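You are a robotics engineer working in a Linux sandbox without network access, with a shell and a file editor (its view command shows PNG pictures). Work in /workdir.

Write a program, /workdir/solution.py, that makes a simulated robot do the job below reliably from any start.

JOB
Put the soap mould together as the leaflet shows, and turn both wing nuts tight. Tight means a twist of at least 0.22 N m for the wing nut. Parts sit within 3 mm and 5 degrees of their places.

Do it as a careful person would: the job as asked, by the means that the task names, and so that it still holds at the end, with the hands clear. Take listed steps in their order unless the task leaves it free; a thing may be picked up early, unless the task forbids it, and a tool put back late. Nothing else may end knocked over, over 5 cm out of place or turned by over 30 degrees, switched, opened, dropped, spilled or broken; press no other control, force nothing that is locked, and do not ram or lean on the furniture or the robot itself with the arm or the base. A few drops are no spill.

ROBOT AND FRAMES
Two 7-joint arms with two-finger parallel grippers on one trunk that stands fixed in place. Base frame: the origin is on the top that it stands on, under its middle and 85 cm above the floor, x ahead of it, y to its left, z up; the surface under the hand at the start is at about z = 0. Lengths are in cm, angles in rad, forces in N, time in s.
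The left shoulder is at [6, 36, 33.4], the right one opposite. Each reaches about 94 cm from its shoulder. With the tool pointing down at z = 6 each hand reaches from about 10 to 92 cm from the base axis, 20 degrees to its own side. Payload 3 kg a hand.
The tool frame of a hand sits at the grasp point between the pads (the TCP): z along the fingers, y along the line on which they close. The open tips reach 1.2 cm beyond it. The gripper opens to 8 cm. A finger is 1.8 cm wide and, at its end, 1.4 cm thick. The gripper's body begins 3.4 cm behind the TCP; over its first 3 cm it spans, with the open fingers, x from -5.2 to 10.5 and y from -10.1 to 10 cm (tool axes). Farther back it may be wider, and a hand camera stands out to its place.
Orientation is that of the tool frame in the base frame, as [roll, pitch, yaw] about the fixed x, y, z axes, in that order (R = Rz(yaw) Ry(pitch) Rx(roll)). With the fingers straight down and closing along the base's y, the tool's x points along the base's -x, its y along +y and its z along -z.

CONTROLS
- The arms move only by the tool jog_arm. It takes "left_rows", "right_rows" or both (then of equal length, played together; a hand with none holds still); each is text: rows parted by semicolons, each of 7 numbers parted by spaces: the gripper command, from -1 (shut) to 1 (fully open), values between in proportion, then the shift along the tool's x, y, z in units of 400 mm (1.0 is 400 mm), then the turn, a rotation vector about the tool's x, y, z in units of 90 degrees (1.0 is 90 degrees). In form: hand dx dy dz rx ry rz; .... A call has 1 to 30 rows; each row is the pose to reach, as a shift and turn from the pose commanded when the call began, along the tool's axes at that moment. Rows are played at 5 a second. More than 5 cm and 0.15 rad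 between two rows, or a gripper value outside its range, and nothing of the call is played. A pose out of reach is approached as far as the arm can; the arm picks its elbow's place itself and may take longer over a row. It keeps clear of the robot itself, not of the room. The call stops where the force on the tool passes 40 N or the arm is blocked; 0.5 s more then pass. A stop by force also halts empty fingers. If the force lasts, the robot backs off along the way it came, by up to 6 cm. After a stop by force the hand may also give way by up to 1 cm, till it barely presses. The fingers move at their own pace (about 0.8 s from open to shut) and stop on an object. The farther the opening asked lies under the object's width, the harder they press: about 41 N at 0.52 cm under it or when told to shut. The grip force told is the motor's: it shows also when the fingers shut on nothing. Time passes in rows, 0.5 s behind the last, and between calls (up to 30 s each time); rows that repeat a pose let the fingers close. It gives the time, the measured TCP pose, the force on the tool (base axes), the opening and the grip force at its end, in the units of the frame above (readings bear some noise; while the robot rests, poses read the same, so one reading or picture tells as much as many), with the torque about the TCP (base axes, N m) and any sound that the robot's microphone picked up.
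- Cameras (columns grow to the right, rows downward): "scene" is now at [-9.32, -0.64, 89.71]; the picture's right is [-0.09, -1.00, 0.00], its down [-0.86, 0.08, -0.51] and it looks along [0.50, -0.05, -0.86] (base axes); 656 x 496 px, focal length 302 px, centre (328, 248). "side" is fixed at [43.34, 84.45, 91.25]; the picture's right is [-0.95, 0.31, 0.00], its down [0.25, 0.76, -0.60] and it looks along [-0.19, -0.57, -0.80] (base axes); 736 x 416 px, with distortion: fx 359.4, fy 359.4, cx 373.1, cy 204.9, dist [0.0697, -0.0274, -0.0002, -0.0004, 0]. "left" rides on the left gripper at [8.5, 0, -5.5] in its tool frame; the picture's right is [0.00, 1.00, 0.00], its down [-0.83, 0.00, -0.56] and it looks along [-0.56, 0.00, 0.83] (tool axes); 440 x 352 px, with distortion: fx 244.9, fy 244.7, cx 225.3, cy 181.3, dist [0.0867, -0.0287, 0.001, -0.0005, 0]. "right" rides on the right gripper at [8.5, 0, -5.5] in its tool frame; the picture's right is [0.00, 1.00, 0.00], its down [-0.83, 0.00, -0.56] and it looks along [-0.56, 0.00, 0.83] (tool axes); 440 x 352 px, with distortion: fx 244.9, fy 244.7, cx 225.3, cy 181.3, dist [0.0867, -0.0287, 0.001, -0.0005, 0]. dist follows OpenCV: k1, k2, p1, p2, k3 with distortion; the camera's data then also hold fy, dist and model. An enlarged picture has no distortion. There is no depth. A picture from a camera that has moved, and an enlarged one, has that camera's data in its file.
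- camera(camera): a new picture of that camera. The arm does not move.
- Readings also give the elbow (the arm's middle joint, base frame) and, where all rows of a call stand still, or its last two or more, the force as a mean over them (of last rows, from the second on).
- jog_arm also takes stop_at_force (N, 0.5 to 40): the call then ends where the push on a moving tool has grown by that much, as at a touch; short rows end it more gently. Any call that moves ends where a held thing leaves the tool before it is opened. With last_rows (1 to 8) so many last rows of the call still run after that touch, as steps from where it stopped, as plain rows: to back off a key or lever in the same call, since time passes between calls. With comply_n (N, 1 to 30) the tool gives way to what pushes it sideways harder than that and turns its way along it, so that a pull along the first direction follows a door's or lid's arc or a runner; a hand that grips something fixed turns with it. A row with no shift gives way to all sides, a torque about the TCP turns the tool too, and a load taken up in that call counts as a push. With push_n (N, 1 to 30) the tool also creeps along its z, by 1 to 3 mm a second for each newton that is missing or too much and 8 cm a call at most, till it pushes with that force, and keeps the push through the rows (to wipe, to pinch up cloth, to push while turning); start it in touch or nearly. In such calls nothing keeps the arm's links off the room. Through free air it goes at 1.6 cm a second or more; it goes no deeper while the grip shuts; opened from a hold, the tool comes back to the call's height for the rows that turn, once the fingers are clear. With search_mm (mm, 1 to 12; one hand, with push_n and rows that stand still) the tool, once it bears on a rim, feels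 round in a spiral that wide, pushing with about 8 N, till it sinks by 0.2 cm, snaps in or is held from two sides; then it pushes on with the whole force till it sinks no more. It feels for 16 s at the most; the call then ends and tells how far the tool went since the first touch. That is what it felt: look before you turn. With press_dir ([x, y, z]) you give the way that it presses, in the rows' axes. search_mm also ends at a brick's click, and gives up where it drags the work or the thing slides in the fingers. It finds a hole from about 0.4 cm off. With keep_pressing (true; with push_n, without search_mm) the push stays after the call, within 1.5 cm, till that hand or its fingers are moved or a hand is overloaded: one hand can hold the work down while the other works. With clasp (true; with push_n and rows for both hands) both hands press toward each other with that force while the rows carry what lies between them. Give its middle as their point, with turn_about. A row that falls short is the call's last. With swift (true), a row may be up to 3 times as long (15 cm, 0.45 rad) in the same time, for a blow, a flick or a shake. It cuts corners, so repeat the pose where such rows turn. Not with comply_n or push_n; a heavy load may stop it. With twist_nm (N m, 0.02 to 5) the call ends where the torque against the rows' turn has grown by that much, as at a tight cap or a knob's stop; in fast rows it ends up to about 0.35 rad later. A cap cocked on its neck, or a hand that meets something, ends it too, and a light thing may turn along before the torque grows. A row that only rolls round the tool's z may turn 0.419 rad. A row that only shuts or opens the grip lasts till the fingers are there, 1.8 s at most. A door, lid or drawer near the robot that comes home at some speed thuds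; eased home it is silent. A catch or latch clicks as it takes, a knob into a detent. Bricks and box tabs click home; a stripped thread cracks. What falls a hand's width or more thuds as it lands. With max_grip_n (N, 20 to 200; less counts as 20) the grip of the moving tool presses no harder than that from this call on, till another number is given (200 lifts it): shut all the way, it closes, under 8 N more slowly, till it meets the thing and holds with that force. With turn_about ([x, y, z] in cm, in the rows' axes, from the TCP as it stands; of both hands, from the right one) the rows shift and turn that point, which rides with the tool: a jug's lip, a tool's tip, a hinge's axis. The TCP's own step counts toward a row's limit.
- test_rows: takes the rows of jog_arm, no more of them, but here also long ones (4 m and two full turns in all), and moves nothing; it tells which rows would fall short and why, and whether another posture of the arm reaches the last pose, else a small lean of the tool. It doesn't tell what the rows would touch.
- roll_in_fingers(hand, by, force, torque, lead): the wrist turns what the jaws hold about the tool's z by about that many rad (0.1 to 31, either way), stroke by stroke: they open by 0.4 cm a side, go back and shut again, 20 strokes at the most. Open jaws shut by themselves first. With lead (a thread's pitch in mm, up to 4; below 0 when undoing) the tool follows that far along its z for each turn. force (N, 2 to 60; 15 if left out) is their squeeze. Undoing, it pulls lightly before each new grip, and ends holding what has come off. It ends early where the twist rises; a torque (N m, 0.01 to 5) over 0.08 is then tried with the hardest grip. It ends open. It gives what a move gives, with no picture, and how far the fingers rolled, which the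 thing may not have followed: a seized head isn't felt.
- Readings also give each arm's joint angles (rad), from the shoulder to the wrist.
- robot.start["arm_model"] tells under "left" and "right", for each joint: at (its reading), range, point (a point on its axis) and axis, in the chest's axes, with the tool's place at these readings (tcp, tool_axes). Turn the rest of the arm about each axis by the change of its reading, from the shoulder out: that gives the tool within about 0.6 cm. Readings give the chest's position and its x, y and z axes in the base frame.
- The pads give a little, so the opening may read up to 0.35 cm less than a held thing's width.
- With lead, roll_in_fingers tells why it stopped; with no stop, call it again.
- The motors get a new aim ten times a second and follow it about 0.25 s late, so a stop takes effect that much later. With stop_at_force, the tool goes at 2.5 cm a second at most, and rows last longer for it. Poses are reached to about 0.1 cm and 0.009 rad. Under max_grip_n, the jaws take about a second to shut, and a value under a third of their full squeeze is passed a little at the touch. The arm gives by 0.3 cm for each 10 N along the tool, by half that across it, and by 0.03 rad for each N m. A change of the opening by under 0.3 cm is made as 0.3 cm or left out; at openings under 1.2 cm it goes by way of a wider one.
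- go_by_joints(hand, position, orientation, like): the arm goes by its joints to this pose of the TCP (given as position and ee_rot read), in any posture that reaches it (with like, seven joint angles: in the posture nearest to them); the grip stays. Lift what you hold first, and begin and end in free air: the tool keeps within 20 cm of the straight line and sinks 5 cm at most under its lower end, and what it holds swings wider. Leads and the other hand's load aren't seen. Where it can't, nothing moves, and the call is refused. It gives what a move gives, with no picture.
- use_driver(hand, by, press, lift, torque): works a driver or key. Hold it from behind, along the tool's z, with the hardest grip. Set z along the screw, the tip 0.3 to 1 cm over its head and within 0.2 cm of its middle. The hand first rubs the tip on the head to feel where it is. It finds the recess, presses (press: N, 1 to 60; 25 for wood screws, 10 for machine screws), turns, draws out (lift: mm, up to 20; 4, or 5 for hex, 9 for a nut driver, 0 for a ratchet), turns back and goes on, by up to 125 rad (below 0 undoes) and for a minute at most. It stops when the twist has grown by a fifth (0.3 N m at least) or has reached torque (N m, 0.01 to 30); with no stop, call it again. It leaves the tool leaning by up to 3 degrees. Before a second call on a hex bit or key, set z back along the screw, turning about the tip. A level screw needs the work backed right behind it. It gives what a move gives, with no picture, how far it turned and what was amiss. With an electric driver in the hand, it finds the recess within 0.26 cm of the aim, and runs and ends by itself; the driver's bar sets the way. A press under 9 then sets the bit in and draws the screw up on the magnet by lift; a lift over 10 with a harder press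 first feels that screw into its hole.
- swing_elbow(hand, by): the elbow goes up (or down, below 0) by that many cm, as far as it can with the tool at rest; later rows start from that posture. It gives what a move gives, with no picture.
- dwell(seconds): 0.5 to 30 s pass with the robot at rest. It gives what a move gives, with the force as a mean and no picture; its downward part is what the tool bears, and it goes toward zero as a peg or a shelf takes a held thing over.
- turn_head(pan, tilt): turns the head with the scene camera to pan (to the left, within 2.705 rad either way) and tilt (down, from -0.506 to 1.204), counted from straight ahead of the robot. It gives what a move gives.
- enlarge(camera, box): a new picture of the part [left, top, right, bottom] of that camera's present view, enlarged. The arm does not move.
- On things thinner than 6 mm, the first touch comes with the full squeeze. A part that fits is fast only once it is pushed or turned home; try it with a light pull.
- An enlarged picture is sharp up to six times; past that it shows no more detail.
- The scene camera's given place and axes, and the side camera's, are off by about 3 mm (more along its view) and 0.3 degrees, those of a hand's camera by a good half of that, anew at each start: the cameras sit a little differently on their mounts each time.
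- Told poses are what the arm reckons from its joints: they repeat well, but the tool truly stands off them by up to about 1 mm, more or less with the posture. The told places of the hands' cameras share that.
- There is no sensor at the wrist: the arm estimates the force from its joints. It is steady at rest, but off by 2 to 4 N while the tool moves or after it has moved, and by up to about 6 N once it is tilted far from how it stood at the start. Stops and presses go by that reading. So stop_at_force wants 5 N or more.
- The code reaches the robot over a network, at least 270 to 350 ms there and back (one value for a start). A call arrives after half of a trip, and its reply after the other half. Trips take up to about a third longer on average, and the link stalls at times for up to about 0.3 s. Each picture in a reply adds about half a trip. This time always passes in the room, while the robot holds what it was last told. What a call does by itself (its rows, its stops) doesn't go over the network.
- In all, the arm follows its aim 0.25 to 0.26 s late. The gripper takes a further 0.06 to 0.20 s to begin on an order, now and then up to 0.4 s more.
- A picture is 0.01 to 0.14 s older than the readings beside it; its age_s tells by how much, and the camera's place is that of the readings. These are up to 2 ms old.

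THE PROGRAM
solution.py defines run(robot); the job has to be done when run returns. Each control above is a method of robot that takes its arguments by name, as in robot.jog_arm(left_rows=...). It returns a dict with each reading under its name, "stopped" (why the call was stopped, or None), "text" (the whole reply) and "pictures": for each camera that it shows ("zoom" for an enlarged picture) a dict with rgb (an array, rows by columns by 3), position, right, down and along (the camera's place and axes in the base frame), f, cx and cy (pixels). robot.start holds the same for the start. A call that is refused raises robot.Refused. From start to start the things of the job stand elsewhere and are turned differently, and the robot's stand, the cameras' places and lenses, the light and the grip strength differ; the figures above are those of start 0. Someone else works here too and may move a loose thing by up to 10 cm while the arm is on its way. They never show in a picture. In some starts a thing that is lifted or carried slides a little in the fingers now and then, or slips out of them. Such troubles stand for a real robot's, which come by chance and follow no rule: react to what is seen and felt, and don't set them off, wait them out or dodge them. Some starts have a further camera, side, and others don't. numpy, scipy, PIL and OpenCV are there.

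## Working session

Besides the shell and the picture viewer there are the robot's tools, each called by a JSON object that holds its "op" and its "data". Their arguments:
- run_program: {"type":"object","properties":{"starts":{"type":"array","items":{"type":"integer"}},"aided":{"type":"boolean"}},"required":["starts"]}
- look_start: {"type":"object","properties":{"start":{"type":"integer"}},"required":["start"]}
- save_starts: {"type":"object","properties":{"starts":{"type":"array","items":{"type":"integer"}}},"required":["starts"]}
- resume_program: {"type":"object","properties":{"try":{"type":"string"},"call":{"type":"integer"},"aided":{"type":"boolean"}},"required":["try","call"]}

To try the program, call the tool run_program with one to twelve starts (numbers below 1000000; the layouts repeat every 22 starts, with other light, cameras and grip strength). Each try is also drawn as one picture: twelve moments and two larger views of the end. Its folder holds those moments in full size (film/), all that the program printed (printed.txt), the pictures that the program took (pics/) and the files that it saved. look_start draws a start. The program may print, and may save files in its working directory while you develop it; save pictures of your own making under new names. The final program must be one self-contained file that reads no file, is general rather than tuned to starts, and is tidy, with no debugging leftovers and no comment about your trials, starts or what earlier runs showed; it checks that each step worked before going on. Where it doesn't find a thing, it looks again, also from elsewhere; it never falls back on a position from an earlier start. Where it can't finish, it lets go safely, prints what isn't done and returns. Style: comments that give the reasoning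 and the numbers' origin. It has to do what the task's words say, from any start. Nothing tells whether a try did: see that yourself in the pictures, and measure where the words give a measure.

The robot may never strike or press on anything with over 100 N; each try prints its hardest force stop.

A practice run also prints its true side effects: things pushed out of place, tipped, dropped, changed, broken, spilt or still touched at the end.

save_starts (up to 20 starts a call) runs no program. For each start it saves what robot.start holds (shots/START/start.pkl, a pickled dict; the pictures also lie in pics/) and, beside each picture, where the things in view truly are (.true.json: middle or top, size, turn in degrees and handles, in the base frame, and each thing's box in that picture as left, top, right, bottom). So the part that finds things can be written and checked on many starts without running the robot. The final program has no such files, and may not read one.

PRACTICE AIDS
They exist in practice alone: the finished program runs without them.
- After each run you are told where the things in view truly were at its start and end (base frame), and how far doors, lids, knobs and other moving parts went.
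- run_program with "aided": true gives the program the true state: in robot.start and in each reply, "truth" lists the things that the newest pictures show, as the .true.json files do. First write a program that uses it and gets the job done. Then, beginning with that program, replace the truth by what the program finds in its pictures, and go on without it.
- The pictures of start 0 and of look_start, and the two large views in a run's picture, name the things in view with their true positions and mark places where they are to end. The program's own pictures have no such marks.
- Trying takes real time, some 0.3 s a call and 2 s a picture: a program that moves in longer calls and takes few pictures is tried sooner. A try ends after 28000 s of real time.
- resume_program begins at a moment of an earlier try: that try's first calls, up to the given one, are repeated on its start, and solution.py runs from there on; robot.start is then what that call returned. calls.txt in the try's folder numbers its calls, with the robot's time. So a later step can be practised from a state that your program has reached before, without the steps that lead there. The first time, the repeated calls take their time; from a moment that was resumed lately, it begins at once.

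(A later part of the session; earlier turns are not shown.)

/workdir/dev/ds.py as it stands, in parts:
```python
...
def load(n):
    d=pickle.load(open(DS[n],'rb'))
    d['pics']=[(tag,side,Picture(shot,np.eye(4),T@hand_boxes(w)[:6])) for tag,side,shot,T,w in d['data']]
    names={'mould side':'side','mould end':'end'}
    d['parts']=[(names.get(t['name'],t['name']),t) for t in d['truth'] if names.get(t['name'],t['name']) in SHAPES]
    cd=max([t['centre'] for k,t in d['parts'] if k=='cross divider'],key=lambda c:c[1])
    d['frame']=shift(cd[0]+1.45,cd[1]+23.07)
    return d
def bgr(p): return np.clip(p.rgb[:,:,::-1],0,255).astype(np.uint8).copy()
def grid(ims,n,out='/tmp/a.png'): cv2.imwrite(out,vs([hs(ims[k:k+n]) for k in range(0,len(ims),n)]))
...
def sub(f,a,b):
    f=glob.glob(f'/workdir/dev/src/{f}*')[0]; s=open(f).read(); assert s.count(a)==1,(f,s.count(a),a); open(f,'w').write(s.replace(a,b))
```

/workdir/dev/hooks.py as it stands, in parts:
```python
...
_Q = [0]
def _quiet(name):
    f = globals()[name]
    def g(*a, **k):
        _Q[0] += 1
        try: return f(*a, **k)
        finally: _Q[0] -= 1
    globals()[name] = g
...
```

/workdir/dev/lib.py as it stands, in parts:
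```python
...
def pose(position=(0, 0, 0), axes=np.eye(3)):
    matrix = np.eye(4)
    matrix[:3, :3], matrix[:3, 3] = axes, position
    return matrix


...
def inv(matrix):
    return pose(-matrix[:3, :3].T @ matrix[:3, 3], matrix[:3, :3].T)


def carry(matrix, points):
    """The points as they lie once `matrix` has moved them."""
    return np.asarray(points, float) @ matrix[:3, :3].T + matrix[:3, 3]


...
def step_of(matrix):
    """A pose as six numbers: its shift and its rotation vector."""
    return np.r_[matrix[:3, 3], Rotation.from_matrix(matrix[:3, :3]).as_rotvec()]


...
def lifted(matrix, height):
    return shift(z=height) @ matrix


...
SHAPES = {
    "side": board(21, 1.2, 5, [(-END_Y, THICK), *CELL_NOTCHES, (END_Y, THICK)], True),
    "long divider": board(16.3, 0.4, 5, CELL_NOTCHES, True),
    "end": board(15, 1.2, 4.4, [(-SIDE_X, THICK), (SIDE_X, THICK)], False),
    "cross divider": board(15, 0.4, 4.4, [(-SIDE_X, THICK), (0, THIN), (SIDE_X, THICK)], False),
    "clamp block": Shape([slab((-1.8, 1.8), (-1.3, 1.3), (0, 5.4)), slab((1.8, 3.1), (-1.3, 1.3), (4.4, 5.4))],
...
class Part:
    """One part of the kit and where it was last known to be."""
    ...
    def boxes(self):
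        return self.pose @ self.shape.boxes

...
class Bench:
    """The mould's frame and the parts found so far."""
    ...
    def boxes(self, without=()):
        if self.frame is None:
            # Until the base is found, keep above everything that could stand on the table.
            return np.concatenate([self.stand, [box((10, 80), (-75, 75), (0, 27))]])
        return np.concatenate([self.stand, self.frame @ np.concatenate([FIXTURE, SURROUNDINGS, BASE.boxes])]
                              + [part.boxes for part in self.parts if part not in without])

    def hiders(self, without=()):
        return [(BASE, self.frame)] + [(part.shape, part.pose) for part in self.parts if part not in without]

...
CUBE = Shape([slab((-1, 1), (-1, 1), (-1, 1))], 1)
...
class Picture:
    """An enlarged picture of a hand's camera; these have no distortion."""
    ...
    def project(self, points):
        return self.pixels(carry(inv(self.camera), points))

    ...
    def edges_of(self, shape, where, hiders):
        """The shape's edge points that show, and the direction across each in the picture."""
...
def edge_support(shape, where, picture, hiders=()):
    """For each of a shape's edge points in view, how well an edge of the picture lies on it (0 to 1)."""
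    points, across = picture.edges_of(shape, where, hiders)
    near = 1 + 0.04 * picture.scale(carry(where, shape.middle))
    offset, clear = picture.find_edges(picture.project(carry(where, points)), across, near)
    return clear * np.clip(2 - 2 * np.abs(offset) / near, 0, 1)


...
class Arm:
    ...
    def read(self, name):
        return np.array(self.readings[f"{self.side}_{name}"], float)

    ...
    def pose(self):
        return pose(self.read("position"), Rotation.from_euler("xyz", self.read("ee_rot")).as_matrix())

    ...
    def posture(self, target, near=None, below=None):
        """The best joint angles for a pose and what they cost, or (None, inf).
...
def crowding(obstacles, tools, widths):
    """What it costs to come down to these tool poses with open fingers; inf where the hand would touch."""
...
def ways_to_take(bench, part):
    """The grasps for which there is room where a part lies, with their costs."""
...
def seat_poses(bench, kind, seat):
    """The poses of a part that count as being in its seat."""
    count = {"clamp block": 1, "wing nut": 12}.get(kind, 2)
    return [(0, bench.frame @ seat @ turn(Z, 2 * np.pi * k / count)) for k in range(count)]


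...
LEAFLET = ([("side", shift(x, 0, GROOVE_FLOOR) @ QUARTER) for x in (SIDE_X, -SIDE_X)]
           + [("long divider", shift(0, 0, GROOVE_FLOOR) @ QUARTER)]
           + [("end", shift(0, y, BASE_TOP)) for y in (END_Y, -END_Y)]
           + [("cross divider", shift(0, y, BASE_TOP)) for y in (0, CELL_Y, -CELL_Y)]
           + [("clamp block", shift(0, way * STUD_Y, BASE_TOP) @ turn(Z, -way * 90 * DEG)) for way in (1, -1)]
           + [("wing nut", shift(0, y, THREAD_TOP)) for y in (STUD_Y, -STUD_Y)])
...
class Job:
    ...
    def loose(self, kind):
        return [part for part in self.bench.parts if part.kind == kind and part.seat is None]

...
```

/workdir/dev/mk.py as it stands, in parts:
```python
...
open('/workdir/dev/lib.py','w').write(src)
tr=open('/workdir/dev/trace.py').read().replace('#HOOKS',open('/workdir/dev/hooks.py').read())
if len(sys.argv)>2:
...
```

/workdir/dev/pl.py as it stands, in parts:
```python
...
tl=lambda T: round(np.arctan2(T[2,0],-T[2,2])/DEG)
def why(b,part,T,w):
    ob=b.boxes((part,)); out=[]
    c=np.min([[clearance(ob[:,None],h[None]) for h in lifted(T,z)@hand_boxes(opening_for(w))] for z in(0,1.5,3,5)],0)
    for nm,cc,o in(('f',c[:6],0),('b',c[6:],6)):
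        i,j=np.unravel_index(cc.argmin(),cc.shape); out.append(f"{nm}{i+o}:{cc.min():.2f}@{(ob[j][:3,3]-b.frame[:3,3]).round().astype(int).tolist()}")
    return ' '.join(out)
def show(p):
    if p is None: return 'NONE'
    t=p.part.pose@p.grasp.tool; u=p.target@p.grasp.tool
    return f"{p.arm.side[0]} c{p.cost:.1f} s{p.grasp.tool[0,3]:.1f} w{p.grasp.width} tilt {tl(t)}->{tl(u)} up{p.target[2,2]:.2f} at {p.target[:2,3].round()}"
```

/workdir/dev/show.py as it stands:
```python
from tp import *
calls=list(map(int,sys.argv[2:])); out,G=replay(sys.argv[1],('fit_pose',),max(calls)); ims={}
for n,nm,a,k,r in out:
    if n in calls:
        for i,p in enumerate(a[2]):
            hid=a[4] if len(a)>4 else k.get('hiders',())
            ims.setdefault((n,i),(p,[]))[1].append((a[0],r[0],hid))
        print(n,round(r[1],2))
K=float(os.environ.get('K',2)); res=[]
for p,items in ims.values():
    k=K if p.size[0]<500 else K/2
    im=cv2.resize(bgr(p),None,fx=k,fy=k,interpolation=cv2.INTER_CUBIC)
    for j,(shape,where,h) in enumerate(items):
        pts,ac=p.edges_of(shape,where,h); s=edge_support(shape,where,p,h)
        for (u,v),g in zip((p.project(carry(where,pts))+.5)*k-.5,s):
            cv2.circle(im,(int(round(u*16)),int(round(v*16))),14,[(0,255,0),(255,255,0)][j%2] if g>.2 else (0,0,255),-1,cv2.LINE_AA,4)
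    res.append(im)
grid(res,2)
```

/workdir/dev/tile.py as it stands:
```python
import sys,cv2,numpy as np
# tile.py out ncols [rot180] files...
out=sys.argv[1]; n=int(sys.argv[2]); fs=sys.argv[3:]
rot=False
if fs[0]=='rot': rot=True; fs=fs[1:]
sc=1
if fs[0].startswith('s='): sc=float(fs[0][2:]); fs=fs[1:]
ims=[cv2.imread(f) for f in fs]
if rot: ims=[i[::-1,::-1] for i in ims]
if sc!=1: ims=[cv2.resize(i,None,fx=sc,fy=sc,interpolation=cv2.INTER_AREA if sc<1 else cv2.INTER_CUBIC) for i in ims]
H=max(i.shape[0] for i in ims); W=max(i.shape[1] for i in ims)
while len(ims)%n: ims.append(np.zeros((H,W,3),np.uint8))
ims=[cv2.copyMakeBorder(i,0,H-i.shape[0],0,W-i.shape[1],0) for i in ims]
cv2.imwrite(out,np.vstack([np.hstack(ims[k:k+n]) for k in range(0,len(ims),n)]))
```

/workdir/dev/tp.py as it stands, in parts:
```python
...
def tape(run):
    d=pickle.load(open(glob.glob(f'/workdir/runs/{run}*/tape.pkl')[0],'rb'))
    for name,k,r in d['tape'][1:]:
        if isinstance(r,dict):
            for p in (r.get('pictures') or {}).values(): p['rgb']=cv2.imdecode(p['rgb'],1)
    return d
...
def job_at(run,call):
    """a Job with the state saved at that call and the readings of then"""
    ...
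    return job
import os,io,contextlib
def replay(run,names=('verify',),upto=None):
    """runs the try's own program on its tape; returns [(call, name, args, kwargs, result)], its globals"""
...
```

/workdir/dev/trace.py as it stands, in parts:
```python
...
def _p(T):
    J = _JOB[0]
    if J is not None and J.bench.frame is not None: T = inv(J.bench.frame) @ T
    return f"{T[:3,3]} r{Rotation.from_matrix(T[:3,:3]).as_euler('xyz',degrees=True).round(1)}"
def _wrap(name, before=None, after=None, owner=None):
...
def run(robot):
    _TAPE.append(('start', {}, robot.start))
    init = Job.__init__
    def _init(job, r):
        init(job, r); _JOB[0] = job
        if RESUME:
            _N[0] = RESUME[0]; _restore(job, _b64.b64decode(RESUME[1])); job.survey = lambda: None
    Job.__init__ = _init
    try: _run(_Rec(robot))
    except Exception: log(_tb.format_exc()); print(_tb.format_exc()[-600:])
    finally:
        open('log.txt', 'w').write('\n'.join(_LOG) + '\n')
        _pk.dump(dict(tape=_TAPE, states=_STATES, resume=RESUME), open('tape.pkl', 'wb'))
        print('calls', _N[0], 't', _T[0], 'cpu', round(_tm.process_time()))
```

{"op": "run_program", "data": {"starts": [0,1,2], "aided": true}}

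```text
start 0: the program ran to its end; ended at 284 s after 147 calls; force stops 0; side effects: mould end0 is still touched; picture: runs/026_start0/film.png
truly, at the start (base frame, cm): mould side middle [28.3, 28.8, 3.7], turned 0.0 degrees; mould side middle [28.3, 21.0, 3.7], turned 0.0 degrees; long divider middle [28.3, 24.9, 3.7], turned 0.0 degrees; mould end middle [30.3, -13.7, 3.4], turned 0.0 degrees; mould end middle [30.3, -17.0, 3.4], turned 0.0 degrees; cross divider middle [30.3, -19.9, 3.4], turned 0.0 degrees; cross divider middle [30.3, -22.6, 3.4], turned 0.0 degrees; cross divider middle [30.3, -25.3, 3.4], turned 0.0 degrees; clamp block middle [18.1, 13.1, 3.6], turned -90.0 degrees; clamp block middle [18.1, 5.1, 3.6], turned -90.0 degrees; wing nut middle [15.4, -6.0, 1.7], turned 129.0 degrees; wing nut middle [17.0, -14.3, 1.7], turned -103.0 degrees; sprayer pump handle middle [58.0, 7.0, 24.1], slid to 0.0 (shut 0.0, open 9.0); shutter crank middle [65.1, -23.0, 38.4], turned to 0.0 degrees (shut 0.0, open 360.0); stain spray trigger middle [45.3, 20.3, 18.3], turned to -0.0 degrees (shut 0.0, open 18.0); battery charger plug middle [70.7, -19.0, 14.0], turned -90.0 degrees
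truly, at the end (base frame, cm): mould side middle [26.0, 3.3, 4.6], turned 90.0 degrees; mould side middle [37.5, 3.3, 4.6], turned -90.0 degrees; long divider middle [31.8, 3.3, 4.6], turned -90.0 degrees; mould end middle [31.6, 12.1, 7.3], turned -180.0 degrees; mould end middle [30.3, -17.0, 3.4], turned 0.0 degrees; cross divider middle [30.3, -19.9, 3.4], turned 0.0 degrees; cross divider middle [30.3, -22.6, 3.4], turned 0.0 degrees; cross divider middle [30.3, -25.3, 3.4], turned 0.0 degrees; clamp block middle [18.1, 13.1, 3.6], turned -90.0 degrees; clamp block middle [18.1, 5.1, 3.6], turned -90.0 degrees; wing nut middle [15.6, -6.2, 1.7], turned 129.0 degrees; wing nut middle [17.0, -14.0, 1.7], turned -103.0 degrees; mould base middle [31.7, 3.2, 5.3], turned -90.0 degrees; soap mould board middle [28.3, 2.0, 1.2], turned -90.0 degrees; stain spray trigger middle [45.3, 20.3, 18.3], turned to -0.0 degrees (shut 0.0, open 18.0); stain spray middle [48.5, 20.8, 11.8], turned -170.0 degrees
truly, parts that move: sprayer pump handle slides from 0 (shut) to 90 (open) mm: 0 at the start, 0 to 0 on the way, 0 at the end; shutter crank turns from 0 (shut) to 360 (open) degrees: 0 at the start, 0 to 0 on the way, 0 at the end; stain spray trigger turns from 0 (shut) to 18 (open) degrees: -0 at the start, -0 to -0 on the way, -0 at the end; soap flaker crank turns from 0 (shut) to 360 (open) degrees: 0 at the start, 0 to 0 on the way, 0 at the end; grater drum turns from 0 (shut) to 360 (open) degrees: 0 at the start, 0 to 0 on the way, 0 at the end; flake drawer slides from 0 (shut) to 80 (open) mm: 0 at the start, 0 to 0 on the way, 0 at the end; softener pump slides from 0 (shut) to 13 (open) mm: -0 at the start, -0 to -0 on the way, -0 at the end; detergent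 pump slides from 0 (shut) to 13 (open) mm: -0 at the start, -0 to -0 on the way, -0 at the end
Setback: the side is not in the fingers
Setback: the end stopped 22 mm over its seat
Not done: the end stopped 22 mm over its seat
calls 147 t 283.4 cpu 27

start 1: the program ran to its end; ended at 149 s after 81 calls; force stops 0; side effects: mould side0 is still touched; picture: runs/026_start1/film.png
truly, at the start (base frame, cm): mould side middle [33.3, 23.8, 3.7], turned 0.0 degrees; mould side middle [33.3, 16.0, 3.7], turned 0.0 degrees; long divider middle [33.3, 19.9, 3.7], turned 0.0 degrees; mould end middle [25.0, -30.9, 3.1], turned -88.0 degrees; mould end middle [35.3, -22.0, 3.4], turned 0.0 degrees; cross divider middle [35.3, -24.9, 3.4], turned 0.0 degrees; cross divider middle [35.3, -27.6, 3.4], turned 0.0 degrees; cross divider middle [35.3, -30.3, 3.4], turned 0.0 degrees; clamp block middle [23.1, 8.2, 3.6], turned -90.0 degrees; clamp block middle [23.6, -9.2, 3.6], turned -35.0 degrees; wing nut middle [42.8, -17.9, 1.7], turned -23.0 degrees; wing nut middle [24.8, -16.6, 1.7], turned 2.0 degrees; sprayer pump handle middle [63.0, 2.0, 24.1], slid to 0.0 (shut 0.0, open 9.0); stain spray trigger middle [50.3, 15.3, 18.3], turned to -0.0 degrees (shut 0.0, open 18.0); pressure sprayer middle [63.0, 1.3, 10.5], turned 90.0 degrees; grater drum middle [38.0, -43.0, 13.5], turned to 0.0 degrees (shut 0.0, open 360.0)
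truly, at the end (base frame, cm): mould side middle [31.0, -1.6, 6.8], turned 90.0 degrees; mould side middle [42.5, -1.8, 4.6], turned -90.0 degrees; long divider middle [33.3, 19.9, 3.7], turned 0.0 degrees; mould end middle [25.0, -30.9, 3.1], turned -88.0 degrees; mould end middle [35.3, -22.0, 3.4], turned 0.0 degrees; cross divider middle [35.3, -24.9, 3.4], turned 0.0 degrees; cross divider middle [35.3, -27.6, 3.4], turned 0.0 degrees; cross divider middle [35.3, -30.3, 3.4], turned 0.0 degrees; clamp block middle [23.1, 8.2, 3.6], turned -90.0 degrees; clamp block middle [23.6, -9.2, 3.6], turned -35.0 degrees; wing nut middle [43.0, -18.0, 1.7], turned -23.0 degrees; wing nut middle [25.0, -16.6, 1.7], turned 2.0 degrees; soap mould board middle [33.3, -3.0, 1.2], turned -90.0 degrees; mould base middle [36.7, -1.8, 5.3], turned -90.0 degrees; rechargeable battery middle [51.0, -13.0, 2.5], turned -90.0 degrees; rechargeable battery middle [49.8, -16.0, 2.5], turned -90.0 degrees
truly, parts that move: sprayer pump handle slides from 0 (shut) to 90 (open) mm: 0 at the start, 0 to 0 on the way, 0 at the end; stain spray trigger turns from 0 (shut) to 18 (open) degrees: -0 at the start, -0 to -0 on the way, -0 at the end; grater drum turns from 0 (shut) to 360 (open) degrees: 0 at the start, 0 to 0 on the way, 0 at the end; soap flaker crank turns from 0 (shut) to 360 (open) degrees: 0 at the start, 0 to 0 on the way, 0 at the end; flake drawer slides from 0 (shut) to 80 (open) mm: 0 at the start, 0 to 0 on the way, 0 at the end; detergent pump slides from 0 (shut) to 13 (open) mm: -0 at the start, -0 to -0 on the way, -0 at the end; softener pump slides from 0 (shut) to 13 (open) mm: -0 at the start, -0 to -0 on the way, -0 at the end
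Setback: the side stopped 2 mm over its seat
Not done: the side stopped 2 mm over its seat
calls 81 t 148.8 cpu 22

start 2: the program ran to its end; ended at 273 s after 160 calls; force stops 0; side effects: none; picture: runs/026_start2/film.png
truly, at the start (base frame, cm): mould side middle [33.3, 33.8, 3.7], turned 0.0 degrees; mould side middle [33.3, 26.0, 3.7], turned 0.0 degrees; long divider middle [33.3, 29.9, 3.7], turned 0.0 degrees; mould end middle [35.3, -8.7, 3.4], turned 0.0 degrees; mould end middle [35.3, -12.0, 3.4], turned 0.0 degrees; cross divider middle [35.3, -14.9, 3.4], turned 0.0 degrees; cross divider middle [35.3, -17.6, 3.4], turned 0.0 degrees; cross divider middle [35.3, -20.3, 3.4], turned 0.0 degrees; clamp block middle [23.1, 18.1, 3.6], turned -90.0 degrees; clamp block middle [23.8, -21.3, 3.6], turned 39.0 degrees; wing nut middle [24.7, -3.9, 1.7], turned -162.0 degrees; wing nut middle [20.8, -14.3, 1.7], turned -50.0 degrees; stain spray trigger middle [50.3, 25.3, 18.3], turned to -0.0 degrees (shut 0.0, open 18.0); sprayer pump handle middle [63.0, 12.0, 24.1], slid to 0.0 (shut 0.0, open 9.0); stain spray middle [53.5, 25.8, 11.8], turned -170.0 degrees; sprayer trigger button middle [63.0, 6.2, 21.0], slid to -0.0 (shut 0.0, open 0.4)
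truly, at the end (base frame, cm): mould side middle [30.9, 8.2, 4.6], turned 90.0 degrees; mould side middle [42.5, 8.2, 4.6], turned -90.0 degrees; long divider middle [36.7, 8.2, 4.6], turned -90.0 degrees; mould end middle [36.7, 17.1, 4.9], turned 0.0 degrees; mould end middle [36.6, -0.7, 4.9], turned 0.0 degrees; cross divider middle [36.7, 8.2, 4.9], turned 0.0 degrees; cross divider middle [35.3, -17.6, 3.4], turned 0.0 degrees; cross divider middle [35.3, -20.3, 3.4], turned 0.0 degrees; clamp block middle [23.1, 18.1, 3.6], turned -90.0 degrees; clamp block middle [23.8, -21.3, 3.6], turned 39.0 degrees; wing nut middle [24.9, -3.8, 1.7], turned -162.0 degrees; wing nut middle [20.9, -14.4, 1.7], turned -50.0 degrees; mould base middle [36.7, 8.2, 5.3], turned -90.0 degrees; soap mould board middle [33.3, 7.0, 1.2], turned -90.0 degrees; stain spray trigger middle [50.3, 25.3, 18.3], turned to -0.0 degrees (shut 0.0, open 18.0); rechargeable battery middle [51.0, -3.0, 2.5], turned -90.0 degrees
truly, parts that move: stain spray trigger turns from 0 (shut) to 18 (open) degrees: -0 at the start, -0 to -0 on the way, -0 at the end; sprayer pump handle slides from 0 (shut) to 90 (open) mm: 0 at the start, 0 to 0 on the way, 0 at the end; sprayer trigger button slides from 0 (shut) to 4 (open) mm: -0 at the start, -0 to -0 on the way, -0 at the end; grater drum turns from 0 (shut) to 360 (open) degrees: 0 at the start, 0 to 0 on the way, 0 at the end; soap flaker crank turns from 0 (shut) to 360 (open) degrees: 0 at the start, 0 to 0 on the way, 0 at the end; flake drawer slides from 0 (shut) to 80 (open) mm: 0 at the start, 0 to 0 on the way, 0 at the end; softener pump slides from 0 (shut) to 13 (open) mm: -0 at the start, -0 to -0 on the way, -0 at the end
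Setback: there is no way to take the cross divider
Setback: there is no way to take the cross divider
Setback: there is no way to take the cross divider
Setback: there is no way to take the cross divider
Setback: there is no way to take the cross divider
Not done: the cross divider is not in
calls 160 t 272.4 cpu 26
```

```bash
cd /workdir && L() { grep -v "go_\|look_at" | cut -c1-175; }; grep -m1 -B10 -A22 SETBACK runs/026_start0/log.txt | L; echo; tail -16 runs/026_start0/log.txt | L; echo;  tail -22 runs/026_start1/log.txt | L; grep -h "lower" runs/026*/log.txt | awk '{printf "%s ", $5}'
```

```text
  61  127.3 fit_next STATE side [-5.8  0.   2.1]
  61  127.3   plan_move -> right side c2.9 at[-2.1   0.    4.65] w1.20 tilt 0->0 from [-3.51 25.6   1.21] r[ 0.  0. -0.] to [-5.8  0.   2.1] r[ 0.  0. 90.] 0.4s
  61  127.3   take right side c2.9 at[-2.1   0.    4.65] w1.20 tilt 0->0 from [-3.51 25.6   1.21] r[ 0.  0. -0.] to [-5.8  0.   2.1] r[ 0.  0. 90.]
  62  129.0     . jog r [37.72  5.56 11.88] F [-2.5  0.  -1.3] M [ 0.04 -0.13 -0.02] w 1.96   
  66  136.8     . jog r [26.47 28.78  8.36] F [-1.7  0.4  1.2] M [-0.01 -0.19 -0.19] w 1.96   
  67  139.1     . jog r [26.35 28.85  5.74] F [-1.3  1.2 -0.3] M [ 0.09 -0.05 -0.02] w 1.96 {'stop_at_force': 8}  
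  68  140.8     . jog r [26.36 28.85  5.75] F [-1.1  1.9 -0.1] M [ 0.09 -0.03 -0.02] w 1.16   
  69  142.6     . jog r [26.31 28.83 12.14] F [-2.1 -0.9 -0.2] M [ 0.17 -0.15 -0.06] w 0.0  stopped in row 5 (right hand): the held thing left the tool; the commanded pose is 
  69  142.6 recover SETBACK the side is not in the fingers
  70  144.1   . jog r [26.36 28.85 12.1 ] F [-1.6  1.2 -0.2] M [-0.05 -0.09 -0.07] w 1.21   
  71  146.3   . jog r [26.22 28.81 28.18] F [-1.6  2.9  0. ] M [-0.3  -0.12 -0.15] w 1.21   
  71  146.3 fit_next STATE side [-5.8  0.   2.1]
  80  161.1   sightings side
  80  161.1   sightings -> [([27.7, 29.2, 1.0], 0.62), ([26.5, 1.8, 7.6], 0.57), ([30.9, 5.7, 7.7], 0.46), ([23.6, 4.8, 7.9], 0.44), ([31.3, 0.4, 7.5], 0.42)] 2.4s
  84  172.0   recognise side [27.7  29.12  3.47]
  84  172.0   recognise -> 0.66 [-4.23 25.56  1.09] r[ -0.1  -0.1 180. ] 0.7s
  84  172.0   plan_move -> right side c3.4 at[2.1  0.   4.65] w1.20 tilt 0->0 from [-4.23 25.56  1.09] r[ -0.1  -0.1 180. ] to [-5.8  0.   2.1] r[  0.   0. -90.] 0.4s
  84  172.0   take right side c3.4 at[2.1  0.   4.65] w1.20 tilt 0->0 from [-4.23 25.56  1.09] r[ -0.1  -0.1 180. ] to [-5.8  0.   2.1] r[  0.   0. -90.]
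  88  182.3     . jog r [ 33.53 -69.11  43.21] F [-2.9  1.9 -1.7] M [ 0.   -0.22 -0.06] w 2.01   

 135  262.8     . jog l [ 27.03 -13.62   5.19] F [-0.5 -0.8  0.2] M [ 0.07 -0.07  0.09] w 1.99 {'stop_at_force': 8}  
 136  264.4     . jog l [ 27.03 -13.63   5.21] F [-0.5 -1.1  0.4] M [ 0.09 -0.05  0.09] w 1.14   
 137  265.9     . jog l [ 27.03 -13.6    8.22] F [-0.9 -0.5 -1.2] M [ 0.04 -0.14 -0.15] w 1.14   
 137  265.9   put_in left end c4.0 at[-3.3   0.    4.05] w1.20 tilt 0->0 from [ -1.5  -16.91   1.2 ] r[-0.2 -0.   0.1] to [0.  8.9 2.7] r[  0.   0. 180.]
 142  276.8     . jog l [35.11 12.07 12.54] F [-1.2  1.4 -1.1] M [-0.11 -0.13  0.  ] w 1.12   
 144  278.9     . jog l [34.87 12.1  11.89] F [-0.3  0.5 -0.7] M [-0.02 -0.1   0.  ] w 1.12   
 146  280.9     . jog l [34.82 12.12 11.52] F [-0.6  0.3  0.5] M [-0.03 -0.11  0.06] w 1.12   
 147  283.4     . jog l [34.86 12.11  8.97] F [ 0.3 -0.3  0.6] M [-0.16 -0.09  0.06] w 1.12 {'stop_at_force': 8} stopped in row 8 (left hand): TOUCH; the c 
 147  283.4     lower -> 2.18 0.0s
 147  283.4 recover SETBACK the end stopped 22 mm over its seat

  63  121.9   plan_move -> right side c1.3 at[-2.1   0.    4.65] w1.20 tilt 0->0 from [-3.63 25.59  1.21] r[0.  0.  0.3] to [-5.8  0.   2.1] r[ 0.  0. 90.] 0.1s
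  63  121.9   take right side c1.3 at[-2.1   0.    4.65] w1.20 tilt 0->0 from [-3.63 25.59  1.21] r[0.  0.  0.3] to [-5.8  0.   2.1] r[ 0.  0. 90.]
  64  123.3     . jog r [42.45  0.22 11.36] F [1.5 1.7 0.4] M [-0.23  0.44  0.03] w 1.96   
  68  130.2     . jog r [31.3  23.79  8.31] F [ 0.6 -1.4  2.3] M [ 0.13  0.02 -0.22] w 1.96   
  69  132.2     . jog r [31.31 23.79  5.82] F [0.5 0.5 4.3] M [0.01 0.01 0.03] w 1.96 {'stop_at_force': 8}  
  70  133.7     . jog r [31.32 23.79  5.83] F [0.1 0.6 3.9] M [ 0.05  0.   -0.06] w 1.15   
  71  135.3     . jog r [31.28 23.71  8.81] F [ 1.7 -1.5 -2.2] M [ 0.15  0.23 -0.1 ] w 1.15   
  71  135.3   put_in right side c1.3 at[-2.1   0.    4.65] w1.20 tilt 0->0 from [-3.43 25.54  1.2 ] r[-0.   0.3  0.1] to [-5.8  0.   2.1] r[ 0.  0. 90.]
  76  143.3     . jog r [30.94 -3.84  8.89] F [ 0.8 -0.4  2.5] M [0.13 0.27 0.21] w 1.15   
  78  145.2     . jog r [30.94 -3.62  8.04] F [0.7 0.  2.6] M [-0.05  0.14 -0.09] w 1.15   
  80  147.1     . jog r [30.89 -3.69  7.57] F [1.1 0.  2.9] M [-0.03  0.21  0.14] w 1.15   
  81  148.8     . jog r [31.   -3.67  6.9 ] F [ 0.7 -2.3  3.9] M [-0.05  0.32  0.07] w 1.15 {'stop_at_force': 8} stopped in row 4 (right hand): TOUCH; the  
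  81  148.8     lower -> 0.23 0.0s
  81  148.8 recover SETBACK the side stopped 2 mm over its seat
0.59 0.03 -0.01 2.18 0.02 0.23 -0.04 0.56 -0.05 -0.10 -0.07 -0.01 
```

```bash
cd /workdir && cat dev/hooks.py | cut -c1-150; tail -14 runs/026_start1/log.txt | cut -c1-175; ls runs/026_start1/film; dev/py dev/show.py 026_start1 75 77 79
```

```text
_wrap('verify', None, lambda r, kind, guess, *a, **k: f"{kind} {r[1]:.2f} {_p(r[0])} moved {step_of(inv(guess)@r[0])*[1,1,1,57,57,57]}" if not _Q[0] e
_Q = [0]
def _quiet(name):
    f = globals()[name]
    def g(*a, **k):
        _Q[0] += 1
        try: return f(*a, **k)
        finally: _Q[0] -= 1
    globals()[name] = g
_quiet('recognise'); _quiet('sightings')
_wrap('recognise', lambda kind, pics, point, b: f"{kind} {point}", lambda r, *a: f"{r[1]:.2f} {_p(r[0])}")
_wrap('sightings', lambda kind, *a, **k: kind, lambda r, *a, **k: [(w[:3, 3].round(1).tolist(), round(float(s), 2)) for w, s in r[:5]])
_wrap('plan_move', None, _plan)
for _n in ('take', 'put_in', 'set_down'): _wrap(_n, _plan)
_wrap('calibrate', lambda arm, *a: arm.side, lambda r, arm, *a: f"{arm.bench.frame[:3,3]} {yaw_of(arm.bench.frame)/DEG:.2f} {step_of(arm.mount)*[1,1,1
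_wrap('lower', None, lambda r, *a, **k: f"{r:.2f}")
_wrap('look_at_hold', None, lambda r, arm, *a, **k: f"{step_of(arm.grasp.tool @ arm.hold)*[1,1,1,57,57,57]}")
_wrap('fit_pose', None, lambda r, shape, guess, *a, **k: f"BASE {r[1]:.2f} {step_of(inv(guess)@r[0])*[1,1,1,57,57,57]}" if shape is BASE else '#')
_wrap('fit_next', _mark, None, Job)
_wrap('recover', lambda j, s: f"SETBACK {s}", None, Job)
_log0 = log
def log(*a):
    if not any((isinstance(x, str) and x == '#') for x in a): _log0(*a)
  71  135.3     . jog r [31.28 23.71  8.81] F [ 1.7 -1.5 -2.2] M [ 0.15  0.23 -0.1 ] w 1.15   
  71  135.3   put_in right side c1.3 at[-2.1   0.    4.65] w1.20 tilt 0->0 from [-3.43 25.54  1.2 ] r[-0.   0.3  0.1] to [-5.8  0.   2.1] r[ 0.  0. 90.]
  72  136.6     . go_ r [31.26 23.7  12.74] F [ 1.8  0.  -1.2] M [0.   0.34 0.06] w 1.15   
  73  140.1     . go_ r [30.62 -2.32 17.59] F [0.7 0.8 0.5] M [-0.08 -0.01  0.02] w 1.15   
  74  141.5     . go_ r [30.93 -3.82  9.36] F [1.  0.1 0.3] M [-0.08  0.11  0.02] w 1.15   
  75  141.5     look_at_hold -> [-0.03 -0.02 -0.03  0.03 -0.52 -0.03] 0.0s
  76  143.3     . jog r [30.94 -3.84  8.89] F [ 0.8 -0.4  2.5] M [0.13 0.27 0.21] w 1.15   
  77  143.3     look_at_hold -> [-0.17 -0.02  0.06  0.03  0.27 -0.1 ] 0.0s
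  78  145.2     . jog r [30.94 -3.62  8.04] F [0.7 0.  2.6] M [-0.05  0.14 -0.09] w 1.15   
  79  145.2     look_at_hold -> [-0.2  -0.03  0.09  0.05  0.5  -0.14] 0.0s
  80  147.1     . jog r [30.89 -3.69  7.57] F [1.1 0.  2.9] M [-0.03  0.21  0.14] w 1.15   
  81  148.8     . jog r [31.   -3.67  6.9 ] F [ 0.7 -2.3  3.9] M [-0.05  0.32  0.07] w 1.15 {'stop_at_force': 8} stopped in row 4 (right hand): TOUCH; the  
  81  148.8     lower -> 0.23 0.0s
  81  148.8 recover SETBACK the side stopped 2 mm over its seat
00_0s.png
01_13s.png
02_34s.png
03_42s.png
04_58s.png
05_74s.png
06_88s.png
07_102s.png
08_116s.png
09_123s.png
10_140s.png
11_149s.pngTraceback (most recent call last):
  File "/workdir/dev/show.py", line 18, in <module>
    grid(res,2)
    ~~~~^^^^^^^
  File "/workdir/dev/ds.py", line 17, in grid
    def grid(ims,n,out='/tmp/a.png'): cv2.imwrite(out,vs([hs(ims[k:k+n]) for k in range(0,len(ims),n)]))
                                                      ~~^^^^^^^^^^^^^^^^^^^^^^^^^^^^^^^^^^^^^^^^^^^^^^^
  File "/workdir/dev/u.py", line 34, in vs
    W=max(i.shape[1] for i in ims); return np.vstack([cv2.copyMakeBorder(i,0,3,0,W-i.shape[1],0) for i in ims])
ValueError: max() iterable argument is empty
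```

```bash
cd /workdir && python - <<'E'
s=open('/workdir/dev/hooks.py').read()
import re
s=re.sub(r"_wrap\('verify'.*\n","",s)
s=re.sub(r"_wrap\('fit_pose'.*\n","""_wrap('fit_pose', None, lambda r, shape, guess, *a, **k: f"{([n for n in SHAPES if SHAPES[n] is shape]+['MOULD'])[0]} {r[1]:.2f} {_p(r[0])} moved {step_of(inv(guess)@r[0])*[1,1,1,57,57,57]}" if not _Q[0] else '#')\n""",s)
s=s.replace("_quiet('recognise');","_quiet('recognise'); _quiet('verify');")
s+="_wrap('route', None, lambda r, *a, **k: '#' if r else 'NONE', Arm)\n"
open('/workdir/dev/hooks.py','w').write(s)
E
cat > /tmp/t.py <<'E'
from tp import *
out,G=replay('026_start1',('fit_pose',),79); print('\n'.join(G['_LOG'][-5:]),len(out))
E
dev/py /tmp/t.py
```

```text
  14   20.8 sightings -> [([24.0, -9.7, 0.5], 0.57), ([23.0, 7.6, 0.8], 0.47), ([27.1, -31.2, 6.2], 0.34), ([26.9, -35.1, 5.5], 0.3), ([20.0, -29.4, 1.0], 0.26)] 2.8s
  14   20.8 sightings wing nut
  14   20.8 sightings -> [([43.5, -17.3, 0.7], 0.71), ([24.7, -15.7, 0.9], 0.62), ([45.6, 3.1, 2.8], 0.41), ([45.6, -5.4, 2.8], 0.37), ([27.9, 8.6, 3.1], 0.31)] 3.3s
  15   34.3 . go_ l [ 28.09 -25.88  16.87] F [1.2 0.6 0.5] M [ 0.02  0.03 -0.13] w 8.0   
  17   37.3 . go_ l [ 28.46 -13.11  16.71] F [ 1.  -0.5 -1.6] M [ 0.05 -0.09 -0.18] w 8.0    9
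```

```bash
cd /workdir && python - <<'E'
s=open('dev/trace.py').read()
s=s.replace("#HOOKS",'''_FITS = []; _PICS = {}; _KEEP = []; _SEATS = {}
def _conv(x):
    if isinstance(x, Picture):
        if id(x) not in _PICS: _KEEP.append(x); _PICS[id(x)] = cv2.imencode('.png', x.rgb.round().astype(np.uint8))[1]
        return dict(PIC=id(x), v={k: (v if k != 'fingers' else [f for _, f in v]) for k, v in x.__dict__.items() if k != 'rgb'})
    if isinstance(x, Shape):
        return dict(SHAPE=([n for n in SHAPES if SHAPES[n] is x] + [n for n, v in globals().items() if v is x] + [_SEATS.get(id(x))])[0])
    if isinstance(x, Bench): return dict(BENCH=(x.frame, x.stand, [{k: v for k, v in p.__dict__.items() if k != 'shape'} for p in x.parts]))
    if isinstance(x, (list, tuple)): return [_conv(y) for y in x]
    return x
def _record(name):
    f = globals()[name]
    def g(*a, **k):
        c = _conv(a) if not _Q[0] else None
        r = f(*a, **k)
        if c is not None: _FITS.append((_N[0], name, c, {n: _conv(v) for n, v in k.items()}, _conv(r), _TRUTH[0]))
        return r
    globals()[name] = g
_assembly = assembly
def assembly(seats):
    s = _assembly(seats); _SEATS[id(s)] = seats; return s
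#HOOKS''')
s=s.replace("states=_STATES,","states=_STATES, fits=_FITS, pics=_PICS,")
open('dev/trace.py','w').write(s)
s=open('dev/hooks.py').read()
s=s.replace("_wrap('recognise'","for _n in ('recognise', 'sightings', 'verify', 'fit_pose'): _record(_n)\n_wrap('recognise'")
open('dev/hooks.py','w').write(s)
s=open('dev/tp.py').read()
s=s[:s.index('import os,io')]+'''import os,lib
def fits(run):
    """[(call,name,args,kwargs,result,truth)] with today's classes"""
    d=pickle.load(open(glob.glob(f'/workdir/runs/{run}*/tape.pkl')[0],'rb')); cache={}
    def back(x):
        if isinstance(x,dict):
            if 'PIC' in x:
                p=Picture.__new__(Picture); p.__dict__.update(x['v']); p.fingers=[(CUBE,f) for f in p.fingers]
                if x['PIC'] not in cache: cache[x['PIC']]=cv2.imdecode(d['pics'][x['PIC']],1).astype(np.float32)
                p.rgb=cache[x['PIC']]; return p
            if 'SHAPE' in x: n=x['SHAPE']; return assembly(n) if isinstance(n,tuple) else SHAPES.get(n) or getattr(lib,n)
            if 'BENCH' in x:
                b=Bench(); b.frame,b.stand,ps=x['BENCH']
                for q in ps: p=Part(q['kind'],q['pose']); p.__dict__.update(q); b.parts.append(p)
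                return b
        return [back(y) for y in x] if isinstance(x,list) else x
    class F:
        def __init__(s,f): s.n,s.name,s.f,s.truth=f[0],f[1],f,f[5]
        a=property(lambda s: back(s.f[2])); k=property(lambda s:{n:back(v) for n,v in s.f[3].items()}); r=property(lambda s: back(s.f[4]))
    return [F(f) for f in d['fits']]
def overlay(p,items,k=1.5):
    k=k if p.size[0]<500 else k/2
    im=cv2.resize(bgr(p),None,fx=k,fy=k,interpolation=cv2.INTER_CUBIC)
    for j,(shape,where,h) in enumerate(items):
        pts,ac=p.edges_of(shape,where,h); s=edge_support(shape,where,p,h)
        for (u,v),g in zip((p.project(carry(where,pts))+.5)*k-.5,s):
            cv2.circle(im,(int(round(u*16)),int(round(v*16))),14,[(0,255,0),(255,255,0)][j%2] if g>.2 else (0,0,255),-1,cv2.LINE_AA,4)
    return im
'''
open('dev/tp.py','w').write(s)
open('dev/show.py','w').write('''from tp import *
calls=list(map(int,sys.argv[2:])); ims={}
for f in fits(sys.argv[1]):
    if f.n in calls:
        a,r=f.a,f.r
        if f.name=='fit_pose': ps,items=a[2],[(a[0],r[0],a[4] if len(a)>4 else f.k.get('hiders',()))]
        elif f.name=='verify': ps,items=a[2],[(SHAPES[a[0]],r[0],a[3])]
        elif f.name=='recognise': ps,items=a[1],[(SHAPES[a[0]],r[0],a[3].hiders())]
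        else: ps,items=[a[1]],[(SHAPES[a[0]],w,()) for w,s in r[:3]]
        for i,p in enumerate(ps): ims.setdefault((f.n,i),(p,[]))[1].extend(items)
K=float(os.environ.get('K',1.5))
grid([overlay(p,items,K) for p,items in ims.values()],int(os.environ.get('N',2)))
''')
E
python dev/tile.py 2>&1 | head -3; ls runs/026_start1/pics | tail -6; python dev/tile.py /tmp/a.png 2 runs/026_start1/film/11_149s.png $(ls runs/026_start1/pics/*.png | tail -3)
```

```text
Traceback (most recent call last):
  File "/workdir/dev/tile.py", line 3, in <module>
    out=sys.argv[1]; n=int(sys.argv[2]); fs=sys.argv[3:]
093_zoom.json
093_zoom.png
095_zoom.json
095_zoom.png
097_zoom.json
097_zoom.png
```

View /tmp/a.png

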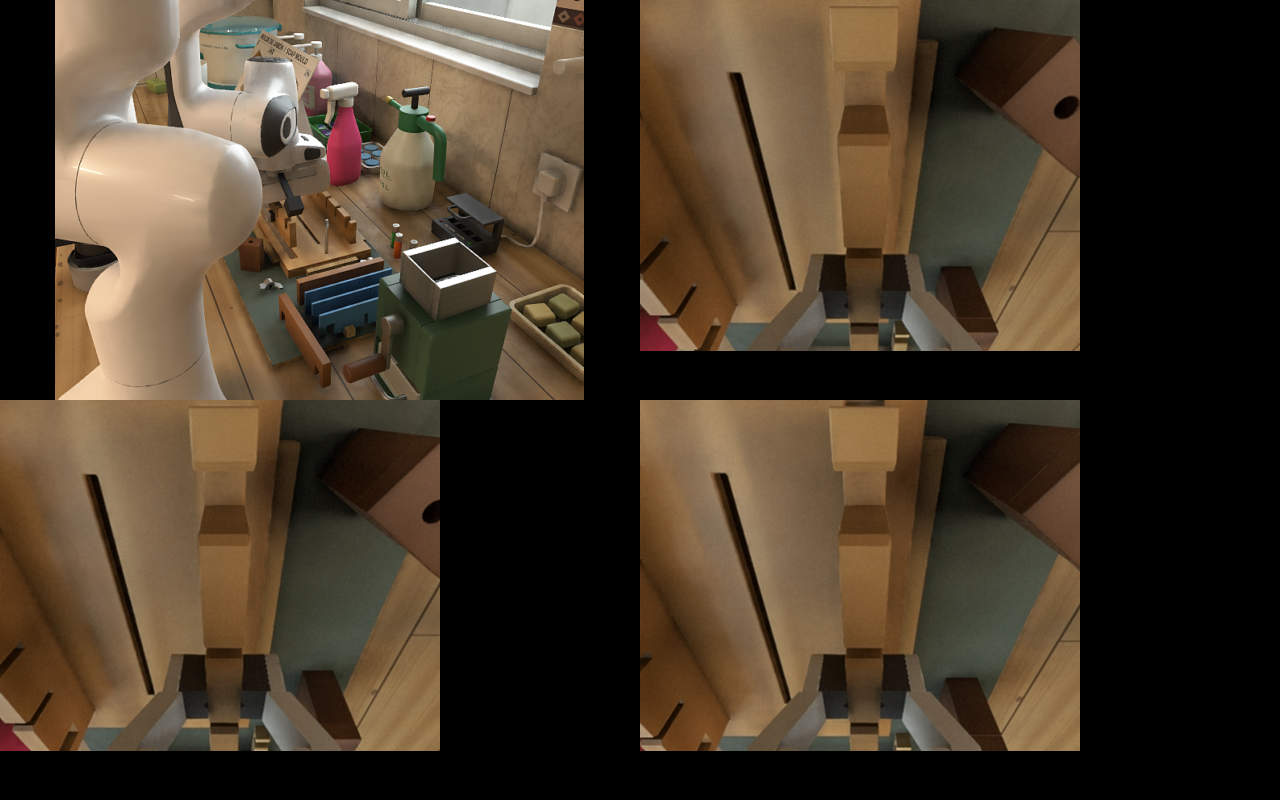

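```bash
cd /workdir && grep "STATE" runs/026_start2/log.txt | tail -6; cat > /tmp/t.py <<'E'
from tp import *
from pl import why,tl
d=tape('026_start2'); job=job_at('026_start2',sorted(d['states'])[6]); b=job.bench
for part in job.loose('cross divider'):
  print(part.pose[:3,3]); n=0
  for c,g in sorted(ways_to_take(b,part),key=lambda x:x[0]):
    T=part.pose@g.tool
    for _,t in seat_poses(b,'cross divider',LEAFLET[6][1]):
        U=t@g.tool; cr=crowding(b.boxes((part,)),[U],[g.width])[0]
        if cr<np.inf or abs(g.tool[0,3])>7 and abs(tl(T))<1: print(round(c,2),g.tool[:3,3],T[:3,0],tl(T),[round(float(x.posture(lifted(T,6),None,T)[1]),2) for x in(job.left,job.right)],'->',round(cr,2),why(b,part,U,g.width),U[:3,0],[round(float(x.posture(lifted(U,8),None,U)[1]),2) for x in(job.left,job.right)])
E
dev/py /tmp/t.py
```

```text
 138  238.9 fit_next STATE cross divider [0.  0.  2.7]
 156  265.8 fit_next STATE cross divider [0.   4.25 2.7 ]
 158  269.1 fit_next STATE cross divider [0.   4.25 2.7 ]
 160  272.4 fit_next STATE cross divider [0.   4.25 2.7 ]
 160  272.4 fit_next STATE cross divider [0.   4.25 2.7 ]
 160  272.4 fit_next STATE cross divider [0.   4.25 2.7 ]
[ 35.34 -17.65   1.17]
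2.78 [-7.55  0.    4.05] [-1. -0. -0.] 0 [0.0, inf] -> 1.05 f2:0.15@[-6, 0, 5] b6:2.95@[0, -9, 5] [-1. -0. -0.] [inf, 0.0]
2.78 [-7.55  0.    4.05] [-1. -0. -0.] 0 [0.0, inf] -> inf f2:0.15@[6, 0, 5] b8:-0.40@[29, 10, 13] [1. 0. 0.] [inf, inf]
2.78 [-7.55  0.    4.05] [1. 0. 0.] 0 [0.0, inf] -> 1.05 f5:0.15@[-6, 0, 5] b6:2.95@[0, -9, 5] [1. 0. 0.] [inf, 0.0]
2.78 [-7.55  0.    4.05] [1. 0. 0.] 0 [0.0, inf] -> 2.2 f5:0.15@[6, 0, 5] b10:0.35@[16, 18, 12] [-1. -0. -0.] [inf, inf]
2.88 [-7.55  0.    4.35] [-1. -0. -0.] 0 [0.0, inf] -> 0.75 f3:0.25@[-6, 0, 5] b6:3.25@[0, -9, 5] [-1. -0. -0.] [inf, 0.01]
2.88 [-7.55  0.    4.35] [-1. -0. -0.] 0 [0.0, inf] -> inf f3:0.25@[6, 0, 5] b8:-0.40@[29, 10, 13] [1. 0. 0.] [inf, 0.09]
2.88 [-7.55  0.    4.35] [1. 0. 0.] 0 [0.0, inf] -> 0.75 f0:0.25@[-6, 0, 5] b6:3.25@[0, -9, 5] [1. 0. 0.] [inf, 0.01]
2.88 [-7.55  0.    4.35] [1. 0. 0.] 0 [0.0, inf] -> 1.9 f3:0.25@[6, 0, 5] b10:0.35@[16, 18, 12] [-1. -0. -0.] [inf, 0.09]
[ 35.34 -20.36   1.17]
3.78 [-7.55  0.    4.05] [-1. -0. -0.] 0 [0.09, inf] -> 1.05 f2:0.15@[-6, 0, 5] b6:2.95@[0, -9, 5] [-1. -0. -0.] [inf, 0.0]
3.78 [-7.55  0.    4.05] [-1. -0. -0.] 0 [0.09, inf] -> inf f2:0.15@[6, 0, 5] b8:-0.40@[29, 10, 13] [1. 0. 0.] [inf, inf]
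3.78 [-7.55  0.    4.05] [1. 0. 0.] 0 [0.09, inf] -> 1.05 f5:0.15@[-6, 0, 5] b6:2.95@[0, -9, 5] [1. 0. 0.] [inf, 0.0]
3.78 [-7.55  0.    4.05] [1. 0. 0.] 0 [0.09, inf] -> 2.2 f5:0.15@[6, 0, 5] b10:0.35@[16, 18, 12] [-1. -0. -0.] [inf, inf]
4.08 [-7.55  0.    4.35] [-1. -0. -0.] 0 [0.09, inf] -> 0.75 f3:0.25@[-6, 0, 5] b6:3.25@[0, -9, 5] [-1. -0. -0.] [inf, 0.01]
4.08 [-7.55  0.    4.35] [-1. -0. -0.] 0 [0.09, inf] -> inf f3:0.25@[6, 0, 5] b8:-0.40@[29, 10, 13] [1. 0. 0.] [inf, 0.09]
4.08 [-7.55  0.    4.35] [1. 0. 0.] 0 [0.09, inf] -> 0.75 f0:0.25@[-6, 0, 5] b6:3.25@[0, -9, 5] [1. 0. 0.] [inf, 0.01]
4.08 [-7.55  0.    4.35] [1. 0. 0.] 0 [0.09, inf] -> 1.9 f3:0.25@[6, 0, 5] b10:0.35@[16, 18, 12] [-1. -0. -0.] [inf, 0.09]
```

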